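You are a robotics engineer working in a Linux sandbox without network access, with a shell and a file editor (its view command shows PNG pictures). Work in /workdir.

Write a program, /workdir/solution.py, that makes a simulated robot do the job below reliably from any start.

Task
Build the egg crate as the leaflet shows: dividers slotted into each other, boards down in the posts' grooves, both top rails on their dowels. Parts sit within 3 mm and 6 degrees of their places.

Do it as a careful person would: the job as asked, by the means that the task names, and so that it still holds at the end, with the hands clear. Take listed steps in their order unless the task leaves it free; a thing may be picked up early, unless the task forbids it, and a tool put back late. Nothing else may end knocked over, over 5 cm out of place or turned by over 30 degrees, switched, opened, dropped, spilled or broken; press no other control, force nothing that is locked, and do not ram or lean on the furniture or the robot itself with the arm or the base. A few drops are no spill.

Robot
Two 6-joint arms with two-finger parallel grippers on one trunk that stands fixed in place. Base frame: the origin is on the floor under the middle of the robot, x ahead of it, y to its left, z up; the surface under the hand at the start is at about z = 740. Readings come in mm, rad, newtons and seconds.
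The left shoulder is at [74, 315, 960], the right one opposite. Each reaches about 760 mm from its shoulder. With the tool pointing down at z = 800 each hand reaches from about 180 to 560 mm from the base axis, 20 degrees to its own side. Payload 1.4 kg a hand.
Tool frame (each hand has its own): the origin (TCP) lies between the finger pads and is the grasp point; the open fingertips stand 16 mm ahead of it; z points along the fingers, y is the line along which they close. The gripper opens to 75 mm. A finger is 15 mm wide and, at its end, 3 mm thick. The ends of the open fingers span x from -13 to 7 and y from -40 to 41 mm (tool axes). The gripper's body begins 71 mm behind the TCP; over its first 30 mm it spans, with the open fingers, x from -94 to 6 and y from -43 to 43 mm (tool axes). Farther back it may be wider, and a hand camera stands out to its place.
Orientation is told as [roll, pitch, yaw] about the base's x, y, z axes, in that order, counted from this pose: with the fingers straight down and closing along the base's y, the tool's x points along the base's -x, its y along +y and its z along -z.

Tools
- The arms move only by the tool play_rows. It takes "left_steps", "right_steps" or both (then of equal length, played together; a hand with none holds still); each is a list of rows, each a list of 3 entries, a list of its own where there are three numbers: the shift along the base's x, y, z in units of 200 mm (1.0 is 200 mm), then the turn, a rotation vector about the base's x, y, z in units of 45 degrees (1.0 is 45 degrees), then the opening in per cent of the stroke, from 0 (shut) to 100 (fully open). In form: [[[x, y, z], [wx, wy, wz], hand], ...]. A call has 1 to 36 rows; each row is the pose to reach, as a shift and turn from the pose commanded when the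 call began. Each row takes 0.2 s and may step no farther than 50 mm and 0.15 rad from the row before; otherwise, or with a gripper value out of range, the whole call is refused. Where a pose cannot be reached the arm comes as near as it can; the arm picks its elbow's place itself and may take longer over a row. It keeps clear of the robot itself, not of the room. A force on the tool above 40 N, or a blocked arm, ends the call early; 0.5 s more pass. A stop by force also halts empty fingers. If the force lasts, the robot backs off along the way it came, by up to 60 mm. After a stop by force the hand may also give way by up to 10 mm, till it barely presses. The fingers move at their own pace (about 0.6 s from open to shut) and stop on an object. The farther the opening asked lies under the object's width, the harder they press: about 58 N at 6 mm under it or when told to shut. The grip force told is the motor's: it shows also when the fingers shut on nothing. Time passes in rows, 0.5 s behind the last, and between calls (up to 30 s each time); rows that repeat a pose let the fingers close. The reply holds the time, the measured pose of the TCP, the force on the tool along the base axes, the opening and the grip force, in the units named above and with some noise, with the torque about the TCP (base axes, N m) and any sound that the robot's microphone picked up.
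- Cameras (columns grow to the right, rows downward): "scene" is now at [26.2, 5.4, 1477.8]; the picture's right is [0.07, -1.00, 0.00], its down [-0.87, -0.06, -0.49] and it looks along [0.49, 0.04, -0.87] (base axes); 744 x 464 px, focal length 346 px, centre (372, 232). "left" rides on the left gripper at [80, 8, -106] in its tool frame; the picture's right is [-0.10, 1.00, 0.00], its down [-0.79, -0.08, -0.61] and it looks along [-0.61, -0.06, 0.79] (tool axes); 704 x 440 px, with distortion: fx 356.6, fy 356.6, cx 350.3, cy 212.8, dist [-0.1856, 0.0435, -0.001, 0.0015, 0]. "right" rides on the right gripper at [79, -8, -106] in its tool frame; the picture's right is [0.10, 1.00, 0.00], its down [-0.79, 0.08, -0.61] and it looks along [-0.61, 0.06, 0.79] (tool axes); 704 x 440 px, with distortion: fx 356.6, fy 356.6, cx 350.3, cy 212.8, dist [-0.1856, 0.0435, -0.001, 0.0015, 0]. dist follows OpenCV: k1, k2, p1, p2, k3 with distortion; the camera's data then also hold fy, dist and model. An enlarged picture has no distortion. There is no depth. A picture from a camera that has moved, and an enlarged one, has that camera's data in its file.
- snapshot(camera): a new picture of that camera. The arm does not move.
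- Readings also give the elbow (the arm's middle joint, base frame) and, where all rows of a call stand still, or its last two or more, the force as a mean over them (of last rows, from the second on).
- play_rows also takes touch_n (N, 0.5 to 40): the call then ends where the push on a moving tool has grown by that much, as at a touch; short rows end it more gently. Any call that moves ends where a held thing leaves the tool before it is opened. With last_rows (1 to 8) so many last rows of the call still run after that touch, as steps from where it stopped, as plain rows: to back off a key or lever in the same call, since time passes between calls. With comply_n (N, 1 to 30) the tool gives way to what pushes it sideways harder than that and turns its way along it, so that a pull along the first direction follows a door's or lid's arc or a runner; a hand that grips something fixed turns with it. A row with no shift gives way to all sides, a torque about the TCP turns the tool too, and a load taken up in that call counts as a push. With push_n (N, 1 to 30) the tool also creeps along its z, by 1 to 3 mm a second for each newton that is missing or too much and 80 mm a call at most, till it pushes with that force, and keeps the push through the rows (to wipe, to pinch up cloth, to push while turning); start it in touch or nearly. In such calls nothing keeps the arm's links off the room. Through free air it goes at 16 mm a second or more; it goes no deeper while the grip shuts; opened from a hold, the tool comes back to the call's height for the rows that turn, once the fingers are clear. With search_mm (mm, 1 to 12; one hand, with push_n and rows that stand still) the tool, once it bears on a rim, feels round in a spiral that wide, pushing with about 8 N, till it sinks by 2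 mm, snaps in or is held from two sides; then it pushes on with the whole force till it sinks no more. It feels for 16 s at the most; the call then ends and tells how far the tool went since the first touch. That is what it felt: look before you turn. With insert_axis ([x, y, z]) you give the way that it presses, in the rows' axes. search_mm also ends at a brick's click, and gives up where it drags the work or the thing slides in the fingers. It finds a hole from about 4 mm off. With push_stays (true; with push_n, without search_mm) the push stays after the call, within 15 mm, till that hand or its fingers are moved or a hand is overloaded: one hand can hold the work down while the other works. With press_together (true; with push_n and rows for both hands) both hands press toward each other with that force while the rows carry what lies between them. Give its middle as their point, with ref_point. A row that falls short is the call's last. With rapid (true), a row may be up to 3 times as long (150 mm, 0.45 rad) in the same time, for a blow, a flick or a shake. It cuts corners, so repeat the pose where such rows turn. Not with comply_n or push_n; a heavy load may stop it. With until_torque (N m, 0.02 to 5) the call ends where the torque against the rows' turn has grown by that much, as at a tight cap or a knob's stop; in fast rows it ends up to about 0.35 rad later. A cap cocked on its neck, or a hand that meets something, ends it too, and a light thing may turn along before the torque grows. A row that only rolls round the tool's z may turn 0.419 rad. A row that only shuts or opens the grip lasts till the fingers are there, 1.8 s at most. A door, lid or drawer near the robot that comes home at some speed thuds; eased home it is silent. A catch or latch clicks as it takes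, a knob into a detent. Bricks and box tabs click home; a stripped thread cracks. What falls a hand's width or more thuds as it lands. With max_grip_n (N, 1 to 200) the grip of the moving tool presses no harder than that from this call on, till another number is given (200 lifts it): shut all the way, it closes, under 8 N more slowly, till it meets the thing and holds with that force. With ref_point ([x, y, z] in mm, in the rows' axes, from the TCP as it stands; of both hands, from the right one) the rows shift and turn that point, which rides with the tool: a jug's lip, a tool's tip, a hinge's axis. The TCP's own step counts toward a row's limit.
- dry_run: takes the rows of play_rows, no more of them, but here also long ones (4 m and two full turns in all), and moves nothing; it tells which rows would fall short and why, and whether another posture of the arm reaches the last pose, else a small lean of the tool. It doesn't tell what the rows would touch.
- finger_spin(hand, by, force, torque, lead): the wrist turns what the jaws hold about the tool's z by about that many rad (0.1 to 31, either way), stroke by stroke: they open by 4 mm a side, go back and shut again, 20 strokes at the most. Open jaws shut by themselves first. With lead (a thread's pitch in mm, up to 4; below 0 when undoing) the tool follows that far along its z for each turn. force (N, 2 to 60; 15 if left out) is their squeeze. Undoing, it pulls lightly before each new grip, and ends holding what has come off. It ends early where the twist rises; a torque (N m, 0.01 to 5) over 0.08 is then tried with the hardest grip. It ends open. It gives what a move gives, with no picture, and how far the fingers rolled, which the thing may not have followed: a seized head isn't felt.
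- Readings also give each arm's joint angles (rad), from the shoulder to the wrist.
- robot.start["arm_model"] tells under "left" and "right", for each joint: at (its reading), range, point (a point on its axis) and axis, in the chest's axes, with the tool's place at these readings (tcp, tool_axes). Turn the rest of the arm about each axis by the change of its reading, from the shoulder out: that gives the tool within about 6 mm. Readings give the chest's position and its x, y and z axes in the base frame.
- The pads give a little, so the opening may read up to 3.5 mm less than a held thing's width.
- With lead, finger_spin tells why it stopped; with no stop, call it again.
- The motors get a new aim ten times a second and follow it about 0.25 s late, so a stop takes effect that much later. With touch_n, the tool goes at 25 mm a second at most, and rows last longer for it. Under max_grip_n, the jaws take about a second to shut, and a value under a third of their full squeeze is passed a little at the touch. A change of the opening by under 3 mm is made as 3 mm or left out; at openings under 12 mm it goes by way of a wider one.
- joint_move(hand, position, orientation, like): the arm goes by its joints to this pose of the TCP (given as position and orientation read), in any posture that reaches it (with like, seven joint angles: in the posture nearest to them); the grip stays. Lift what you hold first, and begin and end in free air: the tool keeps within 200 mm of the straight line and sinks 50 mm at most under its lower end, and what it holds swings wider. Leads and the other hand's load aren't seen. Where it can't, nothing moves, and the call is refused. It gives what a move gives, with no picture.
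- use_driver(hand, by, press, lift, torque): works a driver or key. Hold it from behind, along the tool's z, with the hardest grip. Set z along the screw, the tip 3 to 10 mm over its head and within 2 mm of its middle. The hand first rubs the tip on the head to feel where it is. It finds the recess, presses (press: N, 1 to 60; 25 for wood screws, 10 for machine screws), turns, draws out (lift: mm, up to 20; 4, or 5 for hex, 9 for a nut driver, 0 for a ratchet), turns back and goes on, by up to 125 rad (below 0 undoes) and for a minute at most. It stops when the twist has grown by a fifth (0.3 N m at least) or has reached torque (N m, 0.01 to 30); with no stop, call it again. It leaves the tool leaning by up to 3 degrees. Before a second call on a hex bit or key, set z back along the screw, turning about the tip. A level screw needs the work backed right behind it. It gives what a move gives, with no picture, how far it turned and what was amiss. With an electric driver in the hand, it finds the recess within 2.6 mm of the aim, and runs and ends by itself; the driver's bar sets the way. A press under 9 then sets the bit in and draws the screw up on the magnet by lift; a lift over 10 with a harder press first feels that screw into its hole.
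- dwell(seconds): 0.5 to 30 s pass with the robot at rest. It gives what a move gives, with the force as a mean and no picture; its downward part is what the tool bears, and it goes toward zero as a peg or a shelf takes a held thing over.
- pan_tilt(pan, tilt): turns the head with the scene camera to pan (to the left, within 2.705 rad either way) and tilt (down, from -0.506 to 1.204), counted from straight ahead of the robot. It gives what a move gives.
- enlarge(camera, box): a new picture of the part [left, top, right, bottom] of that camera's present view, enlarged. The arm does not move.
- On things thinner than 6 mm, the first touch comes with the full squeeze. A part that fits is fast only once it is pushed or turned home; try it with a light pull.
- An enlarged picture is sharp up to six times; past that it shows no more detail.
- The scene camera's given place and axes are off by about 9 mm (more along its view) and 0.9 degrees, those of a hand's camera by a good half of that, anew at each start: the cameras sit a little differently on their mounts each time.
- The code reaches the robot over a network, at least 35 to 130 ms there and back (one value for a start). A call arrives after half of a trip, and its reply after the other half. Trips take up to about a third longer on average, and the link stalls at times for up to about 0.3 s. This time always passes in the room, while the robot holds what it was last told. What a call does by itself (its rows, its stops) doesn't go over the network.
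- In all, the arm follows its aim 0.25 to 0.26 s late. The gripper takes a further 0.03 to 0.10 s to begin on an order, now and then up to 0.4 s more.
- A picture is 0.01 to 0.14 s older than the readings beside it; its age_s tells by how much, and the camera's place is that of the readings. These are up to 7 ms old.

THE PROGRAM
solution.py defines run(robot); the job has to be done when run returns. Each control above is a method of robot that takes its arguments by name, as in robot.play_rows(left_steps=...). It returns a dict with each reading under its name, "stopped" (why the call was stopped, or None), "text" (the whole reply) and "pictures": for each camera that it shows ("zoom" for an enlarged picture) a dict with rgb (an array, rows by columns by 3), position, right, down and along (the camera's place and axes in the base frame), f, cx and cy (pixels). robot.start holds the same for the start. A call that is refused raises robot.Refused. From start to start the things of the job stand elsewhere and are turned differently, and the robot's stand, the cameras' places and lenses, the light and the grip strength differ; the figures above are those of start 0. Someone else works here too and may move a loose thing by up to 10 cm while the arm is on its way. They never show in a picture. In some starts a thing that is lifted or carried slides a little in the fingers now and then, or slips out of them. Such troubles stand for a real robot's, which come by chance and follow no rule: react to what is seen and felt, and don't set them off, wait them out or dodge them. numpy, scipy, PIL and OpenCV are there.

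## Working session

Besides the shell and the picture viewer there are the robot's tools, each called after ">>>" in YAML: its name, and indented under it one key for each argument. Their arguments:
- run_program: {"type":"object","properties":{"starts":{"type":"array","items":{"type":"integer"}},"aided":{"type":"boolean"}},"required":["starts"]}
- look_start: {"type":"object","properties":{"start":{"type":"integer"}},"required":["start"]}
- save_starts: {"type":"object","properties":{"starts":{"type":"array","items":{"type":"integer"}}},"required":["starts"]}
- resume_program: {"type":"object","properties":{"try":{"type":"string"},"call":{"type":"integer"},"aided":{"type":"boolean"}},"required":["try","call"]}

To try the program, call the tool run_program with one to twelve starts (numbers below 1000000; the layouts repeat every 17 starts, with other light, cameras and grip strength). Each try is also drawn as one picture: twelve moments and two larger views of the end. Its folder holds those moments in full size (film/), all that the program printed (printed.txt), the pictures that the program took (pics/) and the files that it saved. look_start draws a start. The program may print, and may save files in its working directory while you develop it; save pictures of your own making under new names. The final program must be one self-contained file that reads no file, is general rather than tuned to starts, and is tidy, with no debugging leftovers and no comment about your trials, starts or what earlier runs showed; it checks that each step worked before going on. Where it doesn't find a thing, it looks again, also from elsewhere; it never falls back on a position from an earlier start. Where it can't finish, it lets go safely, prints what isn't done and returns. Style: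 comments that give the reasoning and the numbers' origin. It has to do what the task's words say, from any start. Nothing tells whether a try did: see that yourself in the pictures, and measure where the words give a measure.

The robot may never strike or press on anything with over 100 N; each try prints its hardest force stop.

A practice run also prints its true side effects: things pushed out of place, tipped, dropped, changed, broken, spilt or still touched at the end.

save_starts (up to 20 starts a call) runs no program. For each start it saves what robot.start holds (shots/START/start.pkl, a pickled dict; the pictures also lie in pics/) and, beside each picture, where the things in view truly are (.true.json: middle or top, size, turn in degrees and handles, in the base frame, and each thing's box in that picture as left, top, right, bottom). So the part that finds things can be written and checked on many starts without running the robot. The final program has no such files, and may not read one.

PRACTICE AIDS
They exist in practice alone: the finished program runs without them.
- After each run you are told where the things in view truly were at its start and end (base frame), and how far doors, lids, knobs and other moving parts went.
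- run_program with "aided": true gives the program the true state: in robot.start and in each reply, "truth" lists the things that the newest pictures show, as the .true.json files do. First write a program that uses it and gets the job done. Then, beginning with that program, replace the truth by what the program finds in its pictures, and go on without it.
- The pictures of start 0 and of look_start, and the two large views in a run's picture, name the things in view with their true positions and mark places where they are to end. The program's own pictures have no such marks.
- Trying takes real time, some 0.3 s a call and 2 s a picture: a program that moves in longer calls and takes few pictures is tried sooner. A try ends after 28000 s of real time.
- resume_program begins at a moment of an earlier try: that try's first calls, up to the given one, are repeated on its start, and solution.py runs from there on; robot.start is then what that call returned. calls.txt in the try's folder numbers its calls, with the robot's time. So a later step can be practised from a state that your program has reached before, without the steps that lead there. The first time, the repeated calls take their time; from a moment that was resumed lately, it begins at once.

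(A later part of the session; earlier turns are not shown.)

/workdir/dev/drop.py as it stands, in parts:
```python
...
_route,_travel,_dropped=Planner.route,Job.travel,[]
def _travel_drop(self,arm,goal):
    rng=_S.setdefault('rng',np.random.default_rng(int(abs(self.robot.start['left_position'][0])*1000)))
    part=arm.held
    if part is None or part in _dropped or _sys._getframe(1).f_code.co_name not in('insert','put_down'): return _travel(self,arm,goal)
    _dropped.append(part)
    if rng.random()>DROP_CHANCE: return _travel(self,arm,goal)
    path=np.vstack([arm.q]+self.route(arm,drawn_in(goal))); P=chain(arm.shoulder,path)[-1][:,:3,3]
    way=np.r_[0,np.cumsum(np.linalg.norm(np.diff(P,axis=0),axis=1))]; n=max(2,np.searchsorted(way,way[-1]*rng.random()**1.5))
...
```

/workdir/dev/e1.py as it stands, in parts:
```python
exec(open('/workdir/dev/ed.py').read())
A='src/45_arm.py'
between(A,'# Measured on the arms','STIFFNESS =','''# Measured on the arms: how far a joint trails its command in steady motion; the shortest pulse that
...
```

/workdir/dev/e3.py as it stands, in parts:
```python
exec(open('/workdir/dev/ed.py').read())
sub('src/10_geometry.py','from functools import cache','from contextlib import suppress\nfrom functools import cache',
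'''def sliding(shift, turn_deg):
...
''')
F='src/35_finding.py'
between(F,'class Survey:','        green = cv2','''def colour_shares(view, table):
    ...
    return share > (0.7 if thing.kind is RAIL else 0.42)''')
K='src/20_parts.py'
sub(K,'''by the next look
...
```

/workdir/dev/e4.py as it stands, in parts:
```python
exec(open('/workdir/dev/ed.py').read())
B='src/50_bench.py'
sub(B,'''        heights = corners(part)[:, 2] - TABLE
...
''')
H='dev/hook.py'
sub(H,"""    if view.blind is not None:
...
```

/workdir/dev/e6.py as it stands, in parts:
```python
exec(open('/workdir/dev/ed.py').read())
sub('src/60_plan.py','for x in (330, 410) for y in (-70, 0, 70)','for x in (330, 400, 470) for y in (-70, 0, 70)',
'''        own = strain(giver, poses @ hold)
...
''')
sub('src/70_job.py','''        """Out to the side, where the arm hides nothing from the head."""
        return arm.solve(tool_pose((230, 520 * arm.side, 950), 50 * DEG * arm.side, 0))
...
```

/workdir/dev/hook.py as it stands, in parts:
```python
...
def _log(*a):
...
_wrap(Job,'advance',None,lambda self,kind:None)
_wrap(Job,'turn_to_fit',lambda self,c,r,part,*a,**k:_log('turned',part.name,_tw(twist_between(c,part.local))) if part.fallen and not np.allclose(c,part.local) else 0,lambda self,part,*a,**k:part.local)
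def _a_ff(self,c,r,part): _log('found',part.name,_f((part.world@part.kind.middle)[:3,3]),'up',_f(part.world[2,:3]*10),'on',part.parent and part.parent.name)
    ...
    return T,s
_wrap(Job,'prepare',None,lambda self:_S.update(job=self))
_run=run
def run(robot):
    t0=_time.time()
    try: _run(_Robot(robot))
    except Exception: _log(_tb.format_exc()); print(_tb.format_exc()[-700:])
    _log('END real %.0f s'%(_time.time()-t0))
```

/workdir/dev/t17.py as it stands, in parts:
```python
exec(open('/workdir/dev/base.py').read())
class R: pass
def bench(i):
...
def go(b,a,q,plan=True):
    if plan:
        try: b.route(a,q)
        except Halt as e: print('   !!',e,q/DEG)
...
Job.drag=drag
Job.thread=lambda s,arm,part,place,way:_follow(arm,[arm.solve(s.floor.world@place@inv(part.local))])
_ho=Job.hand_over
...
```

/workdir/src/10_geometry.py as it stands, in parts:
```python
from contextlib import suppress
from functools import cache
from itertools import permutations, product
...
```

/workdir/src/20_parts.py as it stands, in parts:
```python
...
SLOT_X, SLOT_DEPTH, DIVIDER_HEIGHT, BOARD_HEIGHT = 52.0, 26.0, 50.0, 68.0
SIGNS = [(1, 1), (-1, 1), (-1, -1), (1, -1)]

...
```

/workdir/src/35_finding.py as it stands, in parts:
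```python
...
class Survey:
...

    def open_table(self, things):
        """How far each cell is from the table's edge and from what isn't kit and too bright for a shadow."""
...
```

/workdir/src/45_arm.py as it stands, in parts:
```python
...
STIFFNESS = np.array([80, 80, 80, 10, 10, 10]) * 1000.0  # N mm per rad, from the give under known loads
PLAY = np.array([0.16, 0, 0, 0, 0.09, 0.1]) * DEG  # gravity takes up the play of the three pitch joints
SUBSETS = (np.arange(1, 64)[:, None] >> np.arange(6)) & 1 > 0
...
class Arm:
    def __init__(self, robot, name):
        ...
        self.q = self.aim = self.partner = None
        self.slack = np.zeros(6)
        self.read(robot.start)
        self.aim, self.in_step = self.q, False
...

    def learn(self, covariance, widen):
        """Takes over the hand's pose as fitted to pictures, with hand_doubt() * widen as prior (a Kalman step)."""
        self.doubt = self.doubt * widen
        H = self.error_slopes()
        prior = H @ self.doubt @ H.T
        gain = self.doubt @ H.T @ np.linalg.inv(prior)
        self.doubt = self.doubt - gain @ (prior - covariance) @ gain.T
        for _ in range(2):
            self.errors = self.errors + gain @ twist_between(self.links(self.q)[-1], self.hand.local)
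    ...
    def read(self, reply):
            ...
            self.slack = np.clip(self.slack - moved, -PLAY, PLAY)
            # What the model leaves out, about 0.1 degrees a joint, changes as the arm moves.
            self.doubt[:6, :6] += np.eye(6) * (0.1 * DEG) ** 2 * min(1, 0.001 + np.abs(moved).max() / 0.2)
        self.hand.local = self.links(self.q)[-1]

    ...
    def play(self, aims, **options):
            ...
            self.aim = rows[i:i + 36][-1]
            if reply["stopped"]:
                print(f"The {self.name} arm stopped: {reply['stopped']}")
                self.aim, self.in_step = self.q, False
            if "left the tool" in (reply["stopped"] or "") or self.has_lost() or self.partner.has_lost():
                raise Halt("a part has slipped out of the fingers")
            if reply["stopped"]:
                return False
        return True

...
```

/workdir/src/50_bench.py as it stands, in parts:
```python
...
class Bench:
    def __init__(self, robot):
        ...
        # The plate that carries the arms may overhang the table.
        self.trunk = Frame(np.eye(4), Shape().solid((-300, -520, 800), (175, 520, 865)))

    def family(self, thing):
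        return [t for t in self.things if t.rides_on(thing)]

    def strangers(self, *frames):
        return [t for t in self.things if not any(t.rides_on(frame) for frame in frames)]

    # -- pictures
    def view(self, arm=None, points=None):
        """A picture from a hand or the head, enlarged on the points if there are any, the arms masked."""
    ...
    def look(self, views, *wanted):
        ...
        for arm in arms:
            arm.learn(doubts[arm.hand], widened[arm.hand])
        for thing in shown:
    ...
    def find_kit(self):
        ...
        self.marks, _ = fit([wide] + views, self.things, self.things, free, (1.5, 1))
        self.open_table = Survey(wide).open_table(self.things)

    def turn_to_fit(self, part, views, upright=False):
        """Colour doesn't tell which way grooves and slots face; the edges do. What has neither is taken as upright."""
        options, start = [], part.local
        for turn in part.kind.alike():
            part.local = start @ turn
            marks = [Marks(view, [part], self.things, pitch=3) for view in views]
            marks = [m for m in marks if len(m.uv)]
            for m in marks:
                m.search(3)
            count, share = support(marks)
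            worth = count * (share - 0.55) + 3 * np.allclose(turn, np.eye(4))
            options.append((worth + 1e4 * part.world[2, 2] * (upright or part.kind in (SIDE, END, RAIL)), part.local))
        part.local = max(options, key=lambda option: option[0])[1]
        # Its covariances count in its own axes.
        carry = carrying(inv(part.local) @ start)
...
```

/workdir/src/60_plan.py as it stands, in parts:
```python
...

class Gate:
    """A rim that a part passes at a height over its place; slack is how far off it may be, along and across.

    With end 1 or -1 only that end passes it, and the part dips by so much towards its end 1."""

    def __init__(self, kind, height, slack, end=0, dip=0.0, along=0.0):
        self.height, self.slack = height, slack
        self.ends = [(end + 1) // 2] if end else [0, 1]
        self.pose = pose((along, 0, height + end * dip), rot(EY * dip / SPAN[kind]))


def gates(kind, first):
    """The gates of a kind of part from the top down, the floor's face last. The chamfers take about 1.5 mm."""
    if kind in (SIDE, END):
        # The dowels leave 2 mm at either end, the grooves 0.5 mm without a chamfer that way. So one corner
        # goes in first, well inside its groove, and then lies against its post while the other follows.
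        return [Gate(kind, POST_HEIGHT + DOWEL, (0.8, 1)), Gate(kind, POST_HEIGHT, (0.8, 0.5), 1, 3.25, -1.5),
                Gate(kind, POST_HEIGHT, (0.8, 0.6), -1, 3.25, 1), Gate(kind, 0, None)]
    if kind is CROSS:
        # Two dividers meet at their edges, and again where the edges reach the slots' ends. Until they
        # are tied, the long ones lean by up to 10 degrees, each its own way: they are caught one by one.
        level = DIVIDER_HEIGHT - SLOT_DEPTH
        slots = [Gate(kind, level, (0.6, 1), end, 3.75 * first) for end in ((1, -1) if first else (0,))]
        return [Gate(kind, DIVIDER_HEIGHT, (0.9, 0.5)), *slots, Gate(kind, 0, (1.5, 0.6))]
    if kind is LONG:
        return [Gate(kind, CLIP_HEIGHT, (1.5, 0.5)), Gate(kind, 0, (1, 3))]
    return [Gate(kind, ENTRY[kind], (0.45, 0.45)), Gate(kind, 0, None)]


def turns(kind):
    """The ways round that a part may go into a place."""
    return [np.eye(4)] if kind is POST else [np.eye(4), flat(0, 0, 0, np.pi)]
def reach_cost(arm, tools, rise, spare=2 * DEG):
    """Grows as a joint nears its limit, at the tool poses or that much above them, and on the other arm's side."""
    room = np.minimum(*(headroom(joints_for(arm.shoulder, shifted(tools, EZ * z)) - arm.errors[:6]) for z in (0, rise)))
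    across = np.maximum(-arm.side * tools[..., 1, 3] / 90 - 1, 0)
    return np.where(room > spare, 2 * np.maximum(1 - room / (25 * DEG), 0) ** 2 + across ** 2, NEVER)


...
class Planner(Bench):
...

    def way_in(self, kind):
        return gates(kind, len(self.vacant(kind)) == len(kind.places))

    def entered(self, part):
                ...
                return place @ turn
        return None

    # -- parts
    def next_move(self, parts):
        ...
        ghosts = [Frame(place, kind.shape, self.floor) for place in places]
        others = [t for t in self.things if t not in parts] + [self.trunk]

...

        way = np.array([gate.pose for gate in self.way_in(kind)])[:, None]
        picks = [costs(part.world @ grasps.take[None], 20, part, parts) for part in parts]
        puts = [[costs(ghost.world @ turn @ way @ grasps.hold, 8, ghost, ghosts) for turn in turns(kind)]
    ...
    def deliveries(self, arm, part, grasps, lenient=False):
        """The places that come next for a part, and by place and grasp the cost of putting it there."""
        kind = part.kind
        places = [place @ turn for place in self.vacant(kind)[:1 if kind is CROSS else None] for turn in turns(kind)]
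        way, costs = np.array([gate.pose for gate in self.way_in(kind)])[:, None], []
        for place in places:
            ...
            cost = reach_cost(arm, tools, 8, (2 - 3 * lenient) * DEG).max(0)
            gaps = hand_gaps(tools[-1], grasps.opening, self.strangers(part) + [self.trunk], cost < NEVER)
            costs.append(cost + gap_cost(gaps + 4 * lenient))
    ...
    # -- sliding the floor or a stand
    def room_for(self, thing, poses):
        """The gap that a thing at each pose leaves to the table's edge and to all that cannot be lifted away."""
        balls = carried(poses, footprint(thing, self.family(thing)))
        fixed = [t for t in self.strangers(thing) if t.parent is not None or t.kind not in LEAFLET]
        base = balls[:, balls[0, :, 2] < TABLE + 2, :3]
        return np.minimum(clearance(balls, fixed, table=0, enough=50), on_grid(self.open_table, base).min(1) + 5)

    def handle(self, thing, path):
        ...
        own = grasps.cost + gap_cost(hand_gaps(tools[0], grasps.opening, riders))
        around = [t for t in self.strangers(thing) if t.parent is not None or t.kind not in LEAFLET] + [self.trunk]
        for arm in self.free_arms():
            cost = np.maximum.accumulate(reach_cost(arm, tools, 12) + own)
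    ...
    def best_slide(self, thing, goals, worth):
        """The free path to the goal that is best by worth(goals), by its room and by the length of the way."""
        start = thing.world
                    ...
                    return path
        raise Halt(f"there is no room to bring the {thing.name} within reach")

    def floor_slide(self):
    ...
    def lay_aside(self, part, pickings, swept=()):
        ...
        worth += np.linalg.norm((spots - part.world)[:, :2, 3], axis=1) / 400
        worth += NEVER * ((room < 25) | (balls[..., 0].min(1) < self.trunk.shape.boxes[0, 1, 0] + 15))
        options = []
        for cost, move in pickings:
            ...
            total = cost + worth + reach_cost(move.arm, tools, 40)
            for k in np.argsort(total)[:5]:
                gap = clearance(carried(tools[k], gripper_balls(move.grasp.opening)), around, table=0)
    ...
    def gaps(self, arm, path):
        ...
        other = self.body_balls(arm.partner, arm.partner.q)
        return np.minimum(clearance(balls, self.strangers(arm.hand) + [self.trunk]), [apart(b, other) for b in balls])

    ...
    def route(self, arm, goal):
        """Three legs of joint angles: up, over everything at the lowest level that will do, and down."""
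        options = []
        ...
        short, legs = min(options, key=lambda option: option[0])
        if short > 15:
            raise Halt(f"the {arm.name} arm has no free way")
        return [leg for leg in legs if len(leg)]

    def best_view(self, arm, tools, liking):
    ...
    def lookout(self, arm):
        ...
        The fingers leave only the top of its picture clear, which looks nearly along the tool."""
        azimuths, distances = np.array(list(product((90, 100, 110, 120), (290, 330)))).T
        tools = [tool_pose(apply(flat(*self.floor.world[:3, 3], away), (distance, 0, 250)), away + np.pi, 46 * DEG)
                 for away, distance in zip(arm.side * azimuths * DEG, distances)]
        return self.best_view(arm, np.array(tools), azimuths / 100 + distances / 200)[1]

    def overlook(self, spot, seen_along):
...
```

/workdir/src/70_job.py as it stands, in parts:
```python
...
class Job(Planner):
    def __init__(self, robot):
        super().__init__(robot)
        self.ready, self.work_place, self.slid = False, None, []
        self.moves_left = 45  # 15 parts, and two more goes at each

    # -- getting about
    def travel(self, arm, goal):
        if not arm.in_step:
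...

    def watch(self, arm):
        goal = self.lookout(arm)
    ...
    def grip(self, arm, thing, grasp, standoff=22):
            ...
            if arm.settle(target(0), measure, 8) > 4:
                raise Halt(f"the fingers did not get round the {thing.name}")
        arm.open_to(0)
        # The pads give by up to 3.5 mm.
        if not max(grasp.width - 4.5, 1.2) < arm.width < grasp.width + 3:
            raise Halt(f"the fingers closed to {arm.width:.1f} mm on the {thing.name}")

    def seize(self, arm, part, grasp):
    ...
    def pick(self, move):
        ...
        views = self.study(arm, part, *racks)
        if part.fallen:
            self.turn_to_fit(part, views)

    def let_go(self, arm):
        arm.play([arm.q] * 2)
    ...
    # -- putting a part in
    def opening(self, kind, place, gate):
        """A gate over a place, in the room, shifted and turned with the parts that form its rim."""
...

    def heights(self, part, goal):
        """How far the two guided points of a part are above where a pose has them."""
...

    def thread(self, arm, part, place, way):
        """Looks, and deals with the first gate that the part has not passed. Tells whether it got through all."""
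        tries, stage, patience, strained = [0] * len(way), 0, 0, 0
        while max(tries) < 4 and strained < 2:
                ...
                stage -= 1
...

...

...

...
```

View /workdir/dev/a.png

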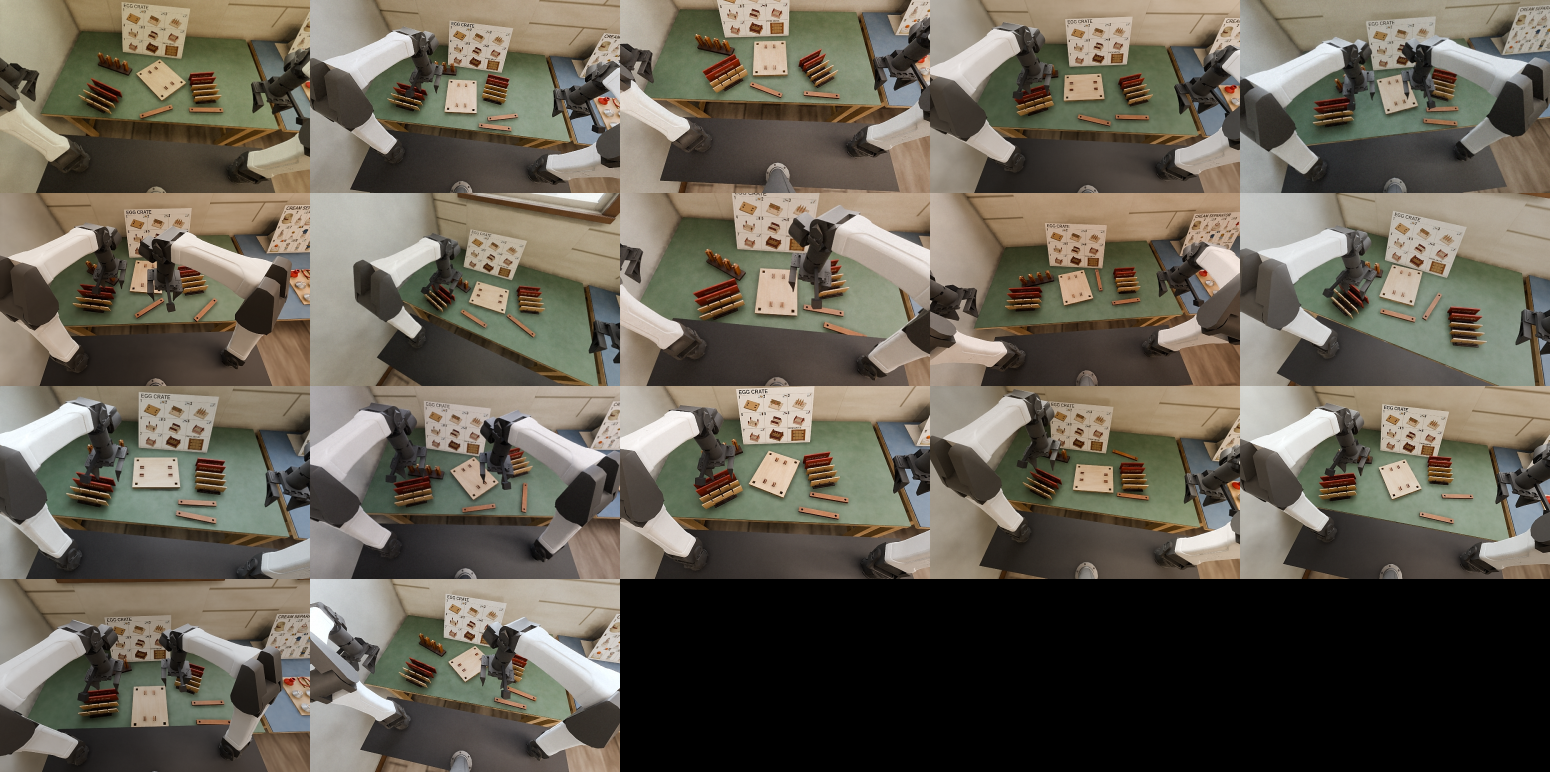

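```bash
cd /workdir && cp -r src dev/bak/src_023 && cat dev/ed.py && cat > /tmp/e.py <<'E'
exec(open('/workdir/dev/ed.py').read())
A='src/45_arm.py'
sub(A,"PLAY = np.array([0.16, 0, 0, 0, 0.09, 0.1]) * DEG","PLAY = np.array([0.05, 0, 0, 0, 0.035, 0.05]) * DEG",
'''    def learn(self, covariance, widen):
        """Takes over the hand's pose as fitted to pictures, with hand_doubt() * widen as prior (a Kalman step)."""
        self.doubt = self.doubt * widen
''','''    def learn(self, covariance):
        """Takes over the hand's pose as fitted to pictures, and its covariance (a Kalman step)."""
''',
'''        self.doubt = self.doubt - gain @ (prior - covariance) @ gain.T
''','''        keep = np.eye(24) - gain @ H
        self.doubt = keep @ self.doubt @ keep.T + gain @ covariance @ gain.T
''',
'''            # What the model leaves out, about 0.1 degrees a joint, changes as the arm moves.
            self.doubt[:6, :6] += np.eye(6) * (0.1 * DEG) ** 2 * min(1, 0.001 + np.abs(moved).max() / 0.2)
''','''            # What the model leaves out, about 0.1 degrees a joint, changes as the arm moves; the play at once.
            self.doubt[:6, :6] += np.diag((0.1 * DEG) ** 2 * min(1, 0.001 + np.abs(moved).max() / 0.2)
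                                          + (0.03 * DEG) ** 2 * (np.abs(moved) > 0.1 * DEG))
''',
'''        self.slack = np.zeros(6)
''','''        self.slack, self.mishaps = np.zeros(6), []
''',
'''            if reply["stopped"]:
                print(f"The {self.name} arm stopped: {reply['stopped']}")
                self.aim, self.in_step = self.q, False
            if "left the tool" in (reply["stopped"] or "") or self.has_lost() or self.partner.has_lost():
                raise Halt("a part has slipped out of the fingers")
            if reply["stopped"]:
                return False
''','''            stopped = reply["stopped"] or ("it would meet the robot" if "robot's body" in reply["text"] else "")
            if stopped:
                print(f"The {self.name} arm stopped: {stopped}")
                self.aim, self.in_step = self.q, False
            if "left the tool" in stopped or self.has_lost() or self.partner.has_lost():
                raise Halt("a part has slipped out of the fingers")
            if stopped:
                return False
''')
sub('src/35_finding.py','''    def open_table(self, things):''','''    def left_end(self):
        return GRID_Y[self.top.any(0)].max()

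    def open_table(self, things):''')
B='src/50_bench.py'
sub(B,'''        self.trunk = Frame(np.eye(4), Shape().solid((-300, -520, 800), (175, 520, 865)))
''','''        self.trunk = Frame(np.eye(4), Shape().solid((-300, -520, 800), (175, 520, 865)))
        # A wall runs along the table's left end; an arm may hide that end in this first picture.
        picture = robot.start["pictures"]["scene"]
        self.wall = Frame(pose(EY * max(Survey(View(picture, Frame(given_pose(picture)))).left_end(), 590)),
                          Shape().solid((-300, 0, 0), (1000, 300, 2000)))
''',
'''    # -- pictures
''','''    def obstacles(self, *frames):
        return self.strangers(*frames) + [self.trunk, self.wall]

    # -- pictures
''',
"arm.learn(doubts[arm.hand], widened[arm.hand])","arm.learn(doubts[arm.hand])",
'''        self.open_table = Survey(wide).open_table(self.things)
''','''        survey = Survey(wide)
        self.open_table, self.wall.local = survey.open_table(self.things), pose(EY * max(survey.left_end(), 590))
''',
'''    def turn_to_fit(self, part, views, upright=False):
        """Colour doesn't tell which way grooves and slots face; the edges do. What has neither is taken as upright."""
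        options, start = [], part.local
        for turn in part.kind.alike():
            part.local = start @ turn
            marks = [Marks(view, [part], self.things, pitch=3) for view in views]
            marks = [m for m in marks if len(m.uv)]
            for m in marks:
                m.search(3)
            count, share = support(marks)
            worth = count * (share - 0.55) + 3 * np.allclose(turn, np.eye(4))
            options.append((worth + 1e4 * part.world[2, 2] * (upright or part.kind in (SIDE, END, RAIL)), part.local))
        part.local = max(options, key=lambda option: option[0])[1]
''','''    def evidence(self, part, views, local):
        """How many more of a part's edge points show than chance would give, were it at this pose."""
        start, part.local = part.local, local
        marks = [m for m in (Marks(view, [part], self.things, pitch=3) for view in views) if len(m.uv)]
        for m in marks:
            m.search(3)
        count, share = support(marks)
        part.local = start
        return count * (share - 0.55)

    def turn_to_fit(self, part, views, upright=False):
        """Colour doesn't tell which way grooves and slots face; the edges do. What has neither is taken as upright."""
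        start, turns = part.local, part.kind.alike()
        if upright or part.kind in (SIDE, END, RAIL):
            top = max((part.world @ turn)[2, 2] for turn in turns)
            turns = [turn for turn in turns if (part.world @ turn)[2, 2] > top - 1e-6]
        part.local = start @ max(turns, key=lambda turn: self.evidence(part, views, start @ turn)
                                 + 3 * np.allclose(turn, np.eye(4)))
''')
P='src/60_plan.py'
between(P,'class Gate:','def turns(kind):','''class Gate:
    """A rim that a part passes at a height over its place; slack is how far off it may be, along and across.

    With end 1 or -1 only that end passes it, and the part dips by so much towards its end 1.
    The gate goes with the parts that form the rim, by up to follows along and across."""

    def __init__(self, kind, height, slack, end=0, dip=0.0, along=0.0, follows=(50, 50)):
        self.height, self.slack, self.follows = height, slack, np.array(follows) * (height > 0)
        self.ends = [(end + 1) // 2] if end else [0, 1]
        self.pose = pose((along, 0, height + end * dip), rot(EY * dip / SPAN[kind]))


def gates(kind, low=0, leaning=False):
    """The gates of a kind of part from the top down, the floor's face last. The chamfers take about 1.5 mm."""
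    if kind in (SIDE, END):
        # The dowels leave 2 mm at either end, the grooves 0.5 mm without a chamfer that way. So one corner
        # goes in first, well inside its groove, and then lies against its post while the other follows.
        return [Gate(kind, POST_HEIGHT + DOWEL, (0.8, 1)), Gate(kind, POST_HEIGHT, (0.8, 0.5), 1, 3.25, -2.1),
                Gate(kind, POST_HEIGHT, (0.8, 0.6), -1, 3.25, 1.6), Gate(kind, 0, None)]
    if kind is CROSS:
        # Two dividers meet at their edges, and again where the edges reach the slots' ends. From there on
        # the cross divider, its low end first, draws the long ones into line and sets them upright.
        slots = [Gate(kind, SLOT_END, (0.6, 1), end, 3.75 * low, follows=(50, 1.5)) for end in (low, -low)]
        plumb = Gate(kind, SLOT_END - 7, (0.8, 1), follows=(0, 1.5)) if leaning else slots[1]
        return [Gate(kind, DIVIDER_HEIGHT, (0.9, 0.5)), *slots, plumb, Gate(kind, 0, (1.5, 0.6))]
    if kind is LONG:
        return [Gate(kind, CLIP_HEIGHT, (1.5, 0.5)), Gate(kind, 0, (1, 3))]
    return [Gate(kind, ENTRY[kind], (0.45, 0.45)), Gate(kind, 0, None)]


''')
sub(P,'''    """Grows as a joint nears its limit, at the tool poses or that much above them, and on the other arm's side."""
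''','''    """Grows as a joint nears its limit, at the tool poses or that much above them, and on the other arm's side.

    It also grows near a pose at which something has gone wrong, so that the next go is a different one."""
''',
'''    return np.where(room > spare, 2 * np.maximum(1 - room / (25 * DEG), 0) ** 2 + across ** 2, NEVER)
''','''    again = sum(3 * np.exp(-((tools - T)[..., :2, 3] ** 2).sum(-1) / 30 ** 2
                           - ((tools - T)[..., :3, :3] ** 2).sum((-1, -2)) / (2 * (15 * DEG) ** 2)) for T in arm.mishaps)
    return np.where(room > spare, 2 * np.maximum(1 - room / (25 * DEG), 0) ** 2 + across ** 2 + again, NEVER)
''',
'''    def way_in(self, kind):
        return gates(kind, len(self.vacant(kind)) == len(kind.places))
''','''    def tied(self):
        """Until a cross divider ties them, the long ones tip over in their clips at a breath, by 12 degrees."""
        return len(self.vacant(CROSS)) < len(CROSS.places)

    def passages(self, kind):
        """All poses over its place that a part may have to take, that in the place last."""
        lows = (1, -1) if kind is CROSS and not self.tied() else (0,)
        return np.array([gate.pose for low in lows for gate in gates(kind, low)])[:, None]
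''',
"others = [t for t in self.things if t not in parts] + [self.trunk]","others = self.obstacles(*parts)",
"way = np.array([gate.pose for gate in self.way_in(kind)])[:, None]\n","way = self.passages(kind)\n",
"way, costs = np.array([gate.pose for gate in self.way_in(kind)])[:, None], []","way, costs = self.passages(kind), []",
'''        around = [t for t in self.strangers(thing) if t.parent is not None or t.kind not in LEAFLET] + [self.trunk]
''','''        around = self.fixed_round(thing) + [self.trunk, self.wall]
''',
'''        fixed = [t for t in self.strangers(thing) if t.parent is not None or t.kind not in LEAFLET]
''','',
"clearance(balls, fixed, table=0, enough=50), on_grid","clearance(balls, self.fixed_round(thing), table=0, enough=50),\n                          on_grid",
'''    def room_for(self, thing, poses):
        """The gap that a thing at each pose leaves to the table's edge and to all that cannot be lifted away."""
''','''    def fixed_round(self, thing):
        """All but the parts that lie on the table, which can be lifted out of the way."""
        return [t for t in self.strangers(thing) if t.parent is not None or t.kind not in LEAFLET]

    def room_for(self, thing, poses):
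        """The gap that a thing at each pose leaves to the table's edge and to all that is fixed."""
''',
'''        """Three legs of joint angles: up, over everything at the lowest level that will do, and down."""''',
'''        """The lack of room, and three legs of joint angles: up, over everything as low as will do, and down."""''',
'''        if short > 15:
            raise Halt(f"the {arm.name} arm has no free way")
        return [leg for leg in legs if len(leg)]
''','''        return short, [leg for leg in legs if len(leg)]
''',
'''        worth += NEVER * ((room < 25) | (balls[..., 0].min(1) < self.trunk.shape.boxes[0, 1, 0] + 15))
''','''        worth += 20 * (room < 25) + NEVER * ((room < 8) | (balls[..., 0].min(1) < self.trunk.shape.boxes[0, 1, 0] + 15))
''',
"for k in np.argsort(total)[:5]:","for k in np.argsort(total)[:60:4]:",
'''        azimuths, distances = np.array(list(product((90, 100, 110, 120), (290, 330)))).T
        tools = [tool_pose(apply(flat(*self.floor.world[:3, 3], away), (distance, 0, 250)), away + np.pi, 46 * DEG)
                 for away, distance in zip(arm.side * azimuths * DEG, distances)]
        return self.best_view(arm, np.array(tools), azimuths / 100 + distances / 200)[1]
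''','''        azimuths, distances = np.array(list(product((80, 90, 100, 110, 120), (230, 260, 290, 330)))).T
        tools = [tool_pose(apply(flat(*self.floor.world[:3, 3], away), (distance, 0, 250)), away + np.pi,
                           min(46 * DEG, np.arctan2(distance - 35, 250)))
                 for away, distance in zip(arm.side * azimuths * DEG, distances)]
        return self.best_view(arm, np.array(tools), azimuths / 100 + distances / 200 - np.maximum(290 - distances, 0) / 20)[1]
''')
s=open(P).read().replace("self.strangers(part) + [self.trunk]","self.obstacles(part)").replace("self.strangers(arm.hand) + [self.trunk]","self.obstacles(arm.hand)"); open(P,'w').write(s)
sub('src/20_parts.py',"SIGNS = [","SLOT_END = DIVIDER_HEIGHT - SLOT_DEPTH\nSIGNS = [")
J='src/70_job.py'
between(J,'    def travel(self, arm, goal):','    def watch(self, arm):','''    def travel(self, arm, goal, anyhow=False):
        if not arm.in_step:
            arm.synchronise()
        lack, legs = self.route(arm, drawn_in(goal))
        if lack > 15 and not anyhow:
            self.park(arm.partner)
            lack, legs = self.route(arm, drawn_in(goal))
        self.errand = arm, arm.links(goal)[-1]
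        if lack > 15 and not anyhow:
            raise Halt(f"the {arm.name} arm has no free way")
        for leg in legs:
            if not arm.follow(leg):
                raise Halt(f"the {arm.name} arm met something on its way")

    def rest_angles(self, arm):
        """Out to the side, where the arm hides nothing from the head; a part is kept over the table."""
        x, y, from_wall = (420, 440, 190) if arm.held else (230, 520, 140)
        y = min(y * arm.side, self.wall.local[1, 3] - from_wall)
        return arm.solve(tool_pose((x, y, 950), 50 * DEG * arm.side, 0))

    def parked(self, arm):
        return np.abs(arm.q - self.rest_angles(arm)).max() < 6 * DEG

    def park(self, arm):
        """An arm has to get out somehow, so it takes even a narrow way."""
        if not self.parked(arm):
            self.travel(arm, self.rest_angles(arm), anyhow=True)

''')
sub(J,"self.ready, self.work_place, self.slid = False, None, []","self.ready = self.shaken = False\n        self.work_place, self.errand, self.slid = None, None, []",
'''                raise Halt(f"the fingers did not get round the {thing.name}")
''','''                raise Changed(thing) if thing.fallen else Halt(f"the fingers did not get round the {thing.name}")
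''',
'''            raise Halt(f"the fingers closed to {arm.width:.1f} mm on the {thing.name}")
''','''            raise Changed(thing) if thing.fallen else Halt(f"the fingers closed to {arm.width} mm on the {thing.name}")
''',
'''        if part.fallen:
            self.turn_to_fit(part, views)

    def let_go''','''        if part.fallen or part.kind is POST:
            self.turn_to_fit(part, views, upright=not part.fallen)

    def let_go''',
"        if part.fallen and part.kind is POST:\n","        if part.kind is POST:\n")
between(J,'    def opening(self, kind, place, gate):','    def heights(self, part, goal):','''    def rims(self, kind, place, height):
        """How far the parts that guide a part's two ends are off their places at a height, along and across."""
        mates = [t for t in self.things if t.kind is MATES[kind] and t.place is not None]
        offsets = np.zeros((2, 2))
        for i, end in enumerate((-SPAN[kind], SPAN[kind]) if mates else ()):
            point = apply(place, (end, 0, min(height, SLOT_END) if kind is CROSS else height))
            mate = min(mates, key=lambda t: np.linalg.norm(t.place[:2, 3] - point[:2]))
            offsets[i] = (apply(mate.local @ inv(mate.place), point) - point) @ place[:3, :2]
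        return offsets

    def opening(self, kind, place, gate):
        """A gate over a place, in the room, shifted and turned with the parts that form its rim."""
        along, across = np.clip(self.rims(kind, place, gate.height), -gate.follows, gate.follows).T
        yaw = (across[1] - across[0]) / (2 * SPAN[kind])
        return self.floor.world @ place @ flat(along[gate.ends].mean(), across.mean(), 0, yaw) @ gate.pose

    def way_in(self, part, place):
        """The gates as things stand. Long dividers that lean unlike each other are caught one by one.

        A slot binds on a divider that leans 11 degrees against it, so the end over the one that leans more
        outwards dips first. It draws that one parallel to the other, and levels out if that leans outwards too."""
        if part.kind is not CROSS or self.tied():
            return gates(part.kind)
        lean = self.rims(CROSS, place, SLOT_END)[:, 0]
        outward, above = lean * (-1, 1), self.heights(part, self.floor.world @ place) - SLOT_END
        caught = above < -2
        low = (outward - 0.3 * above + 20 * caught).argmax()
        level = np.ptp(lean) < 2.4 and (caught.sum() != 1 or outward[1 - low] > 2)
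        return gates(CROSS, 0 if level else 2 * low - 1, abs(lean.mean()) > 1)

''')
sub(J,"def thread(self, arm, part, place, way):","def thread(self, arm, part, place):",
"tries, stage, patience, strained = [0] * len(way), 0, 0, 0","tries, stage, patience, strained = [0] * len(gates(part.kind)), 0, 0, 0",
'''            while stage and not self.passed(''','''            way = self.way_in(part, place)
            while stage and not self.passed(''',
'''                dither = pose(self.rng.normal(size=3) * (0.8, 0.8, 0) * (tries[stage] > 1))
            above, measure, rise = self.hover(arm, part, goal @ dither, gate)
''','''                dither = self.rng.normal(size=2) * 0.8 * (tries[stage] > 1)
            # The post that a board lies against gives way by up to 4 mm, so each new go leans on it farther.
            along = 0.8 * tries[stage] * np.sign(gate.pose[0, 3]) or dither[0]
            above, measure, rise = self.hover(arm, part, goal @ pose((along, dither[1], 0)), gate)
''',
"kind, way = part.kind, self.way_in(part.kind)","kind = part.kind",
"self.opening(kind, place, way[0])","self.opening(kind, place, gates(kind)[0])",
"self.thread(arm, part, place, way) or","self.thread(arm, part, place) or",
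'''        place, tied = self.entered(part), len(self.vacant(CROSS)) < len(CROSS.places)
''','''        place = self.entered(part)
''',
'''            # Until a cross divider ties them, the long ones tip over in their clips at a breath.
            off[3] *= tied or part.kind is not LONG
''','''            off[3] *= self.tied() or part.kind is not LONG
''',
"part.place, part.fallen, tied = place, False, tied or part.kind is CROSS","part.place, part.fallen = place, False",
"placed.kind is LONG and not tied","placed.kind is LONG and not self.tied()",
'''            self.slid.append((stand, self.stand_slide(stand)))
            return self.slide(*self.slid[-1])
''','''            path = self.stand_slide(stand)
            if path is not None:
                self.slid.append((stand, path))
                return self.slide(stand, path)
''',
'''        for part in parts:
            part.doubt = part.wander = doubt(0.7, 0.8)
        self.look([self.view(arm, corners(self.floor, 40)) for arm in (None, *self.arms)], self.floor)
        for part in parts:
            count, share = support(self.marks, part)
            part.place = None
            if count > 30 and share < 0.3:
                self.lose(part)
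            else:
                self.seat(part)
''','''        views = [self.view(arm, corners(self.floor, 40)) for arm in (None, *self.arms)]
        for part in parts:
            # A long divider can slide along its clips while most of its edges still fit.
            part.restless = part.kind is LONG
            part.doubt, part.wander = doubt(0.7, 0.8), doubt((0.7 + 10 * part.restless, 0.7, 0.7), 0.8)
        self.look(views, self.floor)
        for part in parts:
            part.place = None
        for part in sorted(parts, key=lambda t: LEAFLET.index(t.kind)):
            count, share = support(self.marks, part)
            if count > 30 and share < 0.3:
                self.lose(part)
                continue
            if part.kind is POST and not part.fallen:
                self.turn_to_fit(part, views, upright=True)
            self.seat(part)
        self.shaken = False
''',
'''                self.slide(self.floor, self.floor_slide())
                self.work_place = corners(self.floor)
            if self.undone():
''','''                self.slide(self.floor, self.floor_slide())
                self.work_place = corners(self.floor)
            if self.shaken and len(self.family(self.floor)) > 1:
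                self.inspect()
            elif self.undone():
''',
'''    def recover(self, trouble):
        self.get_clear()
''','''    def recover(self, trouble):
        self.errand[0].mishaps.append(self.errand[1])
        self.shaken = len(self.family(self.floor)) > 1
        self.get_clear()
''',
"if self.shaken and len(self.family(self.floor)) > 1:","if self.shaken:")
between(J,'    def finish(self):','        left = [','''    def abandon(self, arm):
        """Lays a held part aside or, failing that, lowers it where it is till it touches, and lets go."""
        with suppress(*TROUBLES):
            self.set_aside(arm)
        if arm.held:
            with suppress(*TROUBLES):
                down = shifted(arm.hand.world, EZ * (TABLE - corners(arm.held)[:, 2].min()))
                arm.play(drawn_in(arm.line(arm.hand.world, down)), touch_n=15)
            self.let_go(arm)
            self.withdraw(arm)

    def finish(self):
        """Lets go of whatever is still held, takes the hands away and tells what is left."""
        for step in (self.get_clear, *[partial(self.abandon, arm) for arm in self.arms], self.get_clear):
            with suppress(*self.troubles):
                step()
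''')
sub(J,'''        with suppress(*TROUBLES):
            self.set_aside(arm)
        if arm.held:
            with suppress(*TROUBLES):''','''        if arm.held:
            with suppress(*self.troubles):
                self.set_aside(arm)
        if arm.held:
            with suppress(*self.troubles):''',
"        self.moves_left = 45","        # A fit or a plan with nothing to go on ends in a ValueError.\n        self.troubles = Halt, ValueError, robot.Refused\n        self.moves_left = 45",
"except (Halt, ValueError, robot.Refused) as why:","except job.troubles as why:")
sub('src/10_geometry.py',"from functools import cache","from functools import cache, partial")
sub(P,'''        raise Halt(f"there is no room to bring the {thing.name} within reach")
''','''        return None
''',
'''"""The free path to the goal that is best by worth(goals), by its room and by the length of the way."""''','''"""The free path, if any, to the goal that is best by worth(goals), by its room and by the way's length."""''')
sub(J,'''                self.slide(self.floor, self.floor_slide())
                self.work_place''','''                path = self.floor_slide()
                # With no good place for it, the floor stays, and the parts are handed over as needed.
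                if path is not None:
                    self.slide(self.floor, path)
                self.work_place''')
E
python3 /tmp/e.py && sed -i 's/lambda s,arm,part,place,way:/lambda s,arm,part,place:/; s/^        try: b.route(a,q)$/        pass/; /except Halt as e: print(.   !!/d' dev/t17.py && sed -i 's/+self.route(arm,drawn_in(goal)))/+self.route(arm,drawn_in(goal))[1])/; s/def _travel_drop(self,arm,goal):/def _travel_drop(self,arm,goal,**k):/; s/_travel(self,arm,goal)$/_travel(self,arm,goal,**k)/' dev/drop.py && dev/build.sh && export OMP_NUM_THREADS=1 && (python3 dev/t17.py 0 1 2 3 4 5 6 7 8 > /tmp/a.txt 2>&1 & python3 dev/t17.py 9 10 11 12 13 14 15 16 > /tmp/b.txt 2>&1; wait; cat /tmp/a.txt /tmp/b.txt)
```

```text
def sub(p,*pairs):
    p='/workdir/'+p; s=open(p).read()
    for a,b in zip(pairs[::2],pairs[1::2]):
        assert s.count(a)==1,(p,a,s.count(a))
        s=s.replace(a,b)
    open(p,'w').write(s)
def between(p,a,b,new):
    """replace from the start of a up to (not including) b"""
    p='/workdir/'+p; s=open(p).read()
    assert s.count(a)==1,(p,a,s.count(a))
    i=s.index(a); j=s.index(b,i+1) if b else len(s)
    open(p,'w').write(s[:i]+new+s[j:])
2640 solution.py
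Traceback (most recent call last):
  File "/workdir/dev/t17.py", line 34, in <module>
    b=bench(i); t0=time.time(); print(i,end='')
  File "/workdir/dev/t17.py", line 4, in bench
    r=R(); r.start=pickle.load(open(f'/workdir/shots/{i}/start.pkl','rb')); b=Job(r)
                                                                              ~~~^^^
  File "/workdir/src/70_job.py", line 27, in __init__
    self.troubles = Halt, ValueError, robot.Refused
                                      ^^^^^^^^^^^^^
AttributeError: 'R' object has no attribute 'Refused'
Traceback (most recent call last):
  File "/workdir/dev/t17.py", line 34, in <module>
    b=bench(i); t0=time.time(); print(i,end='')
  File "/workdir/dev/t17.py", line 4, in bench
    r=R(); r.start=pickle.load(open(f'/workdir/shots/{i}/start.pkl','rb')); b=Job(r)
                                                                              ~~~^^^
  File "/workdir/src/70_job.py", line 27, in __init__
    self.troubles = Halt, ValueError, robot.Refused
                                      ^^^^^^^^^^^^^
AttributeError: 'R' object has no attribute 'Refused'
```

```bash
cd /workdir && sed -i 's/^class R: pass/class R: Refused=KeyError/' dev/t17.py && export OMP_NUM_THREADS=1 && (python3 dev/t17.py 0 1 2 3 4 5 6 7 8 > /tmp/a.txt 2>&1 & python3 dev/t17.py 9 10 11 12 13 14 15 16 > /tmp/b.txt 2>&1; wait; cat /tmp/a.txt /tmp/b.txt)
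```

```text
0 to:r0.9 fl:r0.3(460,0,135) lo:l0.6 lo:l0.4 cr:r0.5 cr:r0.5 cr:r0.3 po:l1.3 po:l1.3 po:l1.6 po:l0.5 si:l0.8 si:l0.6 en:r0.5 to:r1.1 lo:r0.0(432,-290,-81) en:r0.5 to:r0.8 to:r0.3 lo:r0.0(512,-250,-81) left 0 t 15.8
1 fl:l0.0(400,100,149) lo:l0.3 lo:l0.3 cr:r0.8 cr:r0.5 cr:r0.5 po:l1.3 po:l1.0 po:l1.0 po:l0.8 si:l0.3 si:l0.3 en:r1.6 en:r1.0 to:r0.8 to:r0.6 left 0 t 9.9
2 to:l0.9 fl:l0.3(460,40,-14) lo:l0.4 lo:l0.4 cr:r0.8 cr:r0.3 cr:r0.8 po:l0.8 po:l1.3 po:l0.5 po:l1.3 si:l0.8 si:l0.4 en:r0.5 en:r1.6 to:l0.0 to:r1.6 left 0 t 12.1
3 to:r0.9 fl:l0.1(420,20,-45) lo:l0.3 lo:l0.4 cr:r0.5 cr:r0.3 cr:r0.3 po:l1.0 po:l0.8 po:l0.5 po:l1.0 si:l0.4 si:l0.6 en:r0.5 en:r1.3 to:r0.3 to:r0.5 left 0 t 12.4
4 fl:r0.0(380,0,-29) lo:l0.3 lo:l0.3 cr:r0.3 cr:r0.1 cr:r0.3 po:l0.8 po:l0.5 po:l0.1 po:l1.3 si:l0.6 si:l0.4 en:r0.1 en:r0.5 to:r0.0 to:r0.3 left 0 t 10.6
5 to:l1.0 fl:l0.3(400,20,119) lo:l0.3 lo:l0.3 cr:r0.3 cr:r0.3 cr:r0.3 po:l0.3 po:l0.8 po:l1.0 po:l0.3 si:l0.6 si:l0.3 en:r0.3 to:r0.9 lo:r0.0(407,-242,-83) en:r0.5 to:r0.1 to:l0.1 lo:r0.0(507,-242,-83) left 0 t 17.2
6 to:l0.9 to:r0.9 fl:l0.1(360,0,-90) lo:l0.3 lo:l0.3 cr:r0.3 cr:r0.5 lo:r0.9(422,-261,-73) cr:r0.1 po:l1.0 po:l0.0 po:l0.3 po:l0.3 si:l0.3 si:l0.8 en:r0.5 en:r0.0 to:l0.0 to:r0.0 lo:r0.9(602,-201,-73) left 0 t 17.0
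7 fl:l0.0(340,20,-179) lo:l0.3 lo:l0.3 cr:r0.3 cr:r0.3 cr:r0.1 po:l0.1 po:l0.0 po:l0.1 po:l0.8 si:l0.3 si:l0.6 en:r0.8 en:r0.0 to:r0.5 to:r3.8/14 left 0 t 12.9
8 to:r1.2 fl:l0.0(400,20,-29) lo:l0.3 lo:l0.3 cr:r0.3 cr:r0.3 cr:r0.3 po:l0.5 po:l0.3 po:l0.3 po:l0.8 si:l0.4 si:l0.4 en:r0.3 to:r0.9 lo:r0.0(428,-319,-90) en:r0.8 to:r0.1 to:r0.5 lo:r0.0(508,-319,-90) left 0 t 19.6
9 to:l0.9 to:r1.0 fl:l0.0(380,60,149) lo:l0.3 lo:l0.3 cr:r0.5 cr:r0.3 cr:r0.3 po:l0.5 po:l0.3 po:l0.5 po:l0.3 si:l0.3 si:l0.3 en:r0.5 en:r0.3 to:r0.5 to:l0.0 left 0 t 16.7
10 to:r0.9 to:r0.9 fl:l0.1(400,0,135) lo:l0.3 lo:l0.3 cr:r0.3 cr:r0.3 cr:r0.3 po:l1.3 po:l1.0 po:l1.0 po:l0.5 si:l0.6 si:l0.4 en:r0.3 to:r0.9 lo:r0.0(423,-263,-93) en:r0.3 to:r0.3 to:r0.3 lo:r0.0(523,-243,-93) left 0 t 18.7
11 to:r0.9 fl:r0.0(360,0,90) lo:l0.3 lo:l0.3 cr:r0.3 cr:r0.3 cr:r0.5 po:l0.3 po:l0.0 po:l1.0 po:l0.1 si:l0.8 si:l0.3 to:r0.9 lo:r0.6(431,-277,-71) en:r0.0 en:r0.8 to:r0.0 to:r0.5 lo:r0.6(591,-317,-71) left 0 t 15.4
12 fl:l0.0(420,40,150) lo:l0.3 lo:l0.3 cr:r0.5 cr:r0.5 cr:r0.3 po:l1.6 po:l1.0 po:l1.0 po:l0.5 si:l0.4 si:l0.6 en:r2.0/3 to:r0.9 lo:r0.0(424,-252,-78) en:r0.8 to:r0.8 to:r0.3 lo:r0.0(524,-192,-78) left 0 t 14.5
13 to:r0.9 fl:l0.0(440,40,135) lo:l0.4 lo:l0.3 cr:r0.5 cr:r0.5 cr:r0.5 po:l1.0 po:l0.8 po:l0.5 po:l1.0 si:l0.6 si:l0.4 en:r0.5 lo:r0.0(420,-241,-83) en:r0.8 to:r0.5 to:r5.8/35 lo:r0.0(500,-221,-83) left 0 t 17.1
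14 fl:l0.0(380,20,-45) lo:l0.3 lo:l0.3 cr:r0.3 cr:r0.3 cr:r2.0/3 po:l0.5 po:l0.5 po:l0.8 po:l0.8 si:l0.4 si:l0.4 to:r0.9 lo:r0.5(412,-244,-85) en:r0.3 en:r0.3 to:r0.3 to:r0.3 lo:r0.5(572,-204,-85) left 0 t 15.6
15 fl:l0.0(340,20,0) lo:l0.3 lo:l0.3 cr:r0.3 cr:r0.1 cr:r0.3 po:l0.8 po:l0.8 po:l0.3 po:l0.1 si:l0.4 si:l0.3 en:r0.1 en:r0.8 to:r3.8/14 to:r0.5 left 0 t 12.0
16 fl:l0.1(420,20,135) lo:l0.4 lo:l0.3 cr:r0.5 cr:r0.3 cr:r0.3 po:l1.6 po:l0.5 po:l1.0 po:l1.0 si:l0.6 si:l0.4 en:r1.6 en:r0.8 to:r0.5 to:r0.3 left 0 t 11.3
```

```bash
cd /workdir && export OMP_NUM_THREADS=1 && cat > dev/t27.py <<'E'
__name__='x'; exec(open('/workdir/dev/t17.py').read())
W={0:(460,0),1:(400,100),2:(460,40),3:(420,20),4:(380,0),5:(400,20),8:(400,20),9:(380,60),11:(360,0),12:(420,40)}
for i,w in W.items():
    b=bench(i); b.floor.local=flat(*w,FLOOR_TOP,0); out=[]
    for a in b.arms:
        q=b.lookout(a); T=a.links(q)[-1]; d=T[:2,3]-w
        out.append('%d mm az %d wall %d'%(np.hypot(*d),np.arctan2(d[1],d[0])/DEG,clearance(b.body_balls(a,q),[b.wall],enough=99)))
        out.append('route %d rest %d'%(b.route(a,q)[0],clearance(b.body_balls(a,a.q),[b.wall],enough=99)))
    print(i,b.wall.local[1,3],out)
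E
python3 dev/t27.py; python3 - <<'E'
exec(open('/workdir/dev/ed.py').read())
sub('dev/hook.py',"_wrap(Job,'prepare',None,lambda self:_S.update(job=self))","""_wrap(Job,'prepare',None,lambda self:_S.update(job=self))
def _a_study(self,c,views,arm,t,*a,**k):
    if t.kind is POST and (t.parent is not arm.hand or not k.get('aside')):
        _log('  turns',_sys._getframe(2).f_code.co_name,*[_f([self.evidence(t,[v],t.local@flat(0,0,0,i*QUARTER)) for i in range(4)]) for v in views])
_wrap(Job,'study',_a_study,lambda *a,**k:0)
def _b_ttf(self,t,views,**k):
    if _sys._getframe(2).f_code.co_name in('find_kit','inspect'): _log('  turns kit',_f([self.evidence(t,views,t.local@flat(0,0,0,i*QUARTER)) for i in range(4)]))
_wrap(Bench,'turn_to_fit',None,_b_ttf)
def _a_way(self,c,r,part,place):
    if part.kind is CROSS and not self.tied(): _log('  leans',_f(self.rims(CROSS,place,SLOT_END)),'ends',r[1].ends,'plumb',r[3].height)
_wrap(Job,'way_in',_a_way,lambda *a:0)""","if part.fallen and not np.allclose(c,part.local)","if not np.allclose(c,part.local)")
E
grep -n "turn_to_fit" dev/hook.py | cut -c1-120
```

```text
0 660.0 ['330 mm az 119 wall 99', 'route -5 rest 31', '329 mm az -119 wall 99', 'route -5 rest 99']
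1 740.0 ['260 mm az 119 wall 99', 'route -5 rest 99', '329 mm az -119 wall 99', 'route -5 rest 99']
2 740.0 ['290 mm az 119 wall 99', 'route -5 rest 99', '330 mm az -119 wall 99', 'route -5 rest 99']
3 685.0 ['289 mm az 119 wall 99', 'route -5 rest 56', '329 mm az -119 wall 99', 'route -5 rest 99']
4 605.0 ['290 mm az 119 wall 99', 'route -5 rest 31', '290 mm az -119 wall 99', 'route -5 rest 99']
5 665.0 ['290 mm az 119 wall 99', 'route -5 rest 36', '290 mm az -119 wall 99', 'route -5 rest 99']
8 645.0 ['290 mm az 119 wall 99', 'route -5 rest 31', '290 mm az -119 wall 99', 'route -5 rest 99']
9 780.0 ['260 mm az 119 wall 99', 'route -5 rest 99', '329 mm az -119 wall 99', 'route -5 rest 99']
11 610.0 ['290 mm az 119 wall 99', 'route -5 rest 31', '290 mm az -119 wall 99', 'route -5 rest 99']
12 670.0 ['290 mm az 119 wall 99', 'route -5 rest 41', '330 mm az -119 wall 99', 'route -5 rest 99']
86:_wrap(Job,'turn_to_fit',lambda self,c,r,part,*a,**k:_log('turned',part.name,_tw(twist_between(c,part.local))) if not 
106:_wrap(Bench,'turn_to_fit',None,_b_ttf)
```

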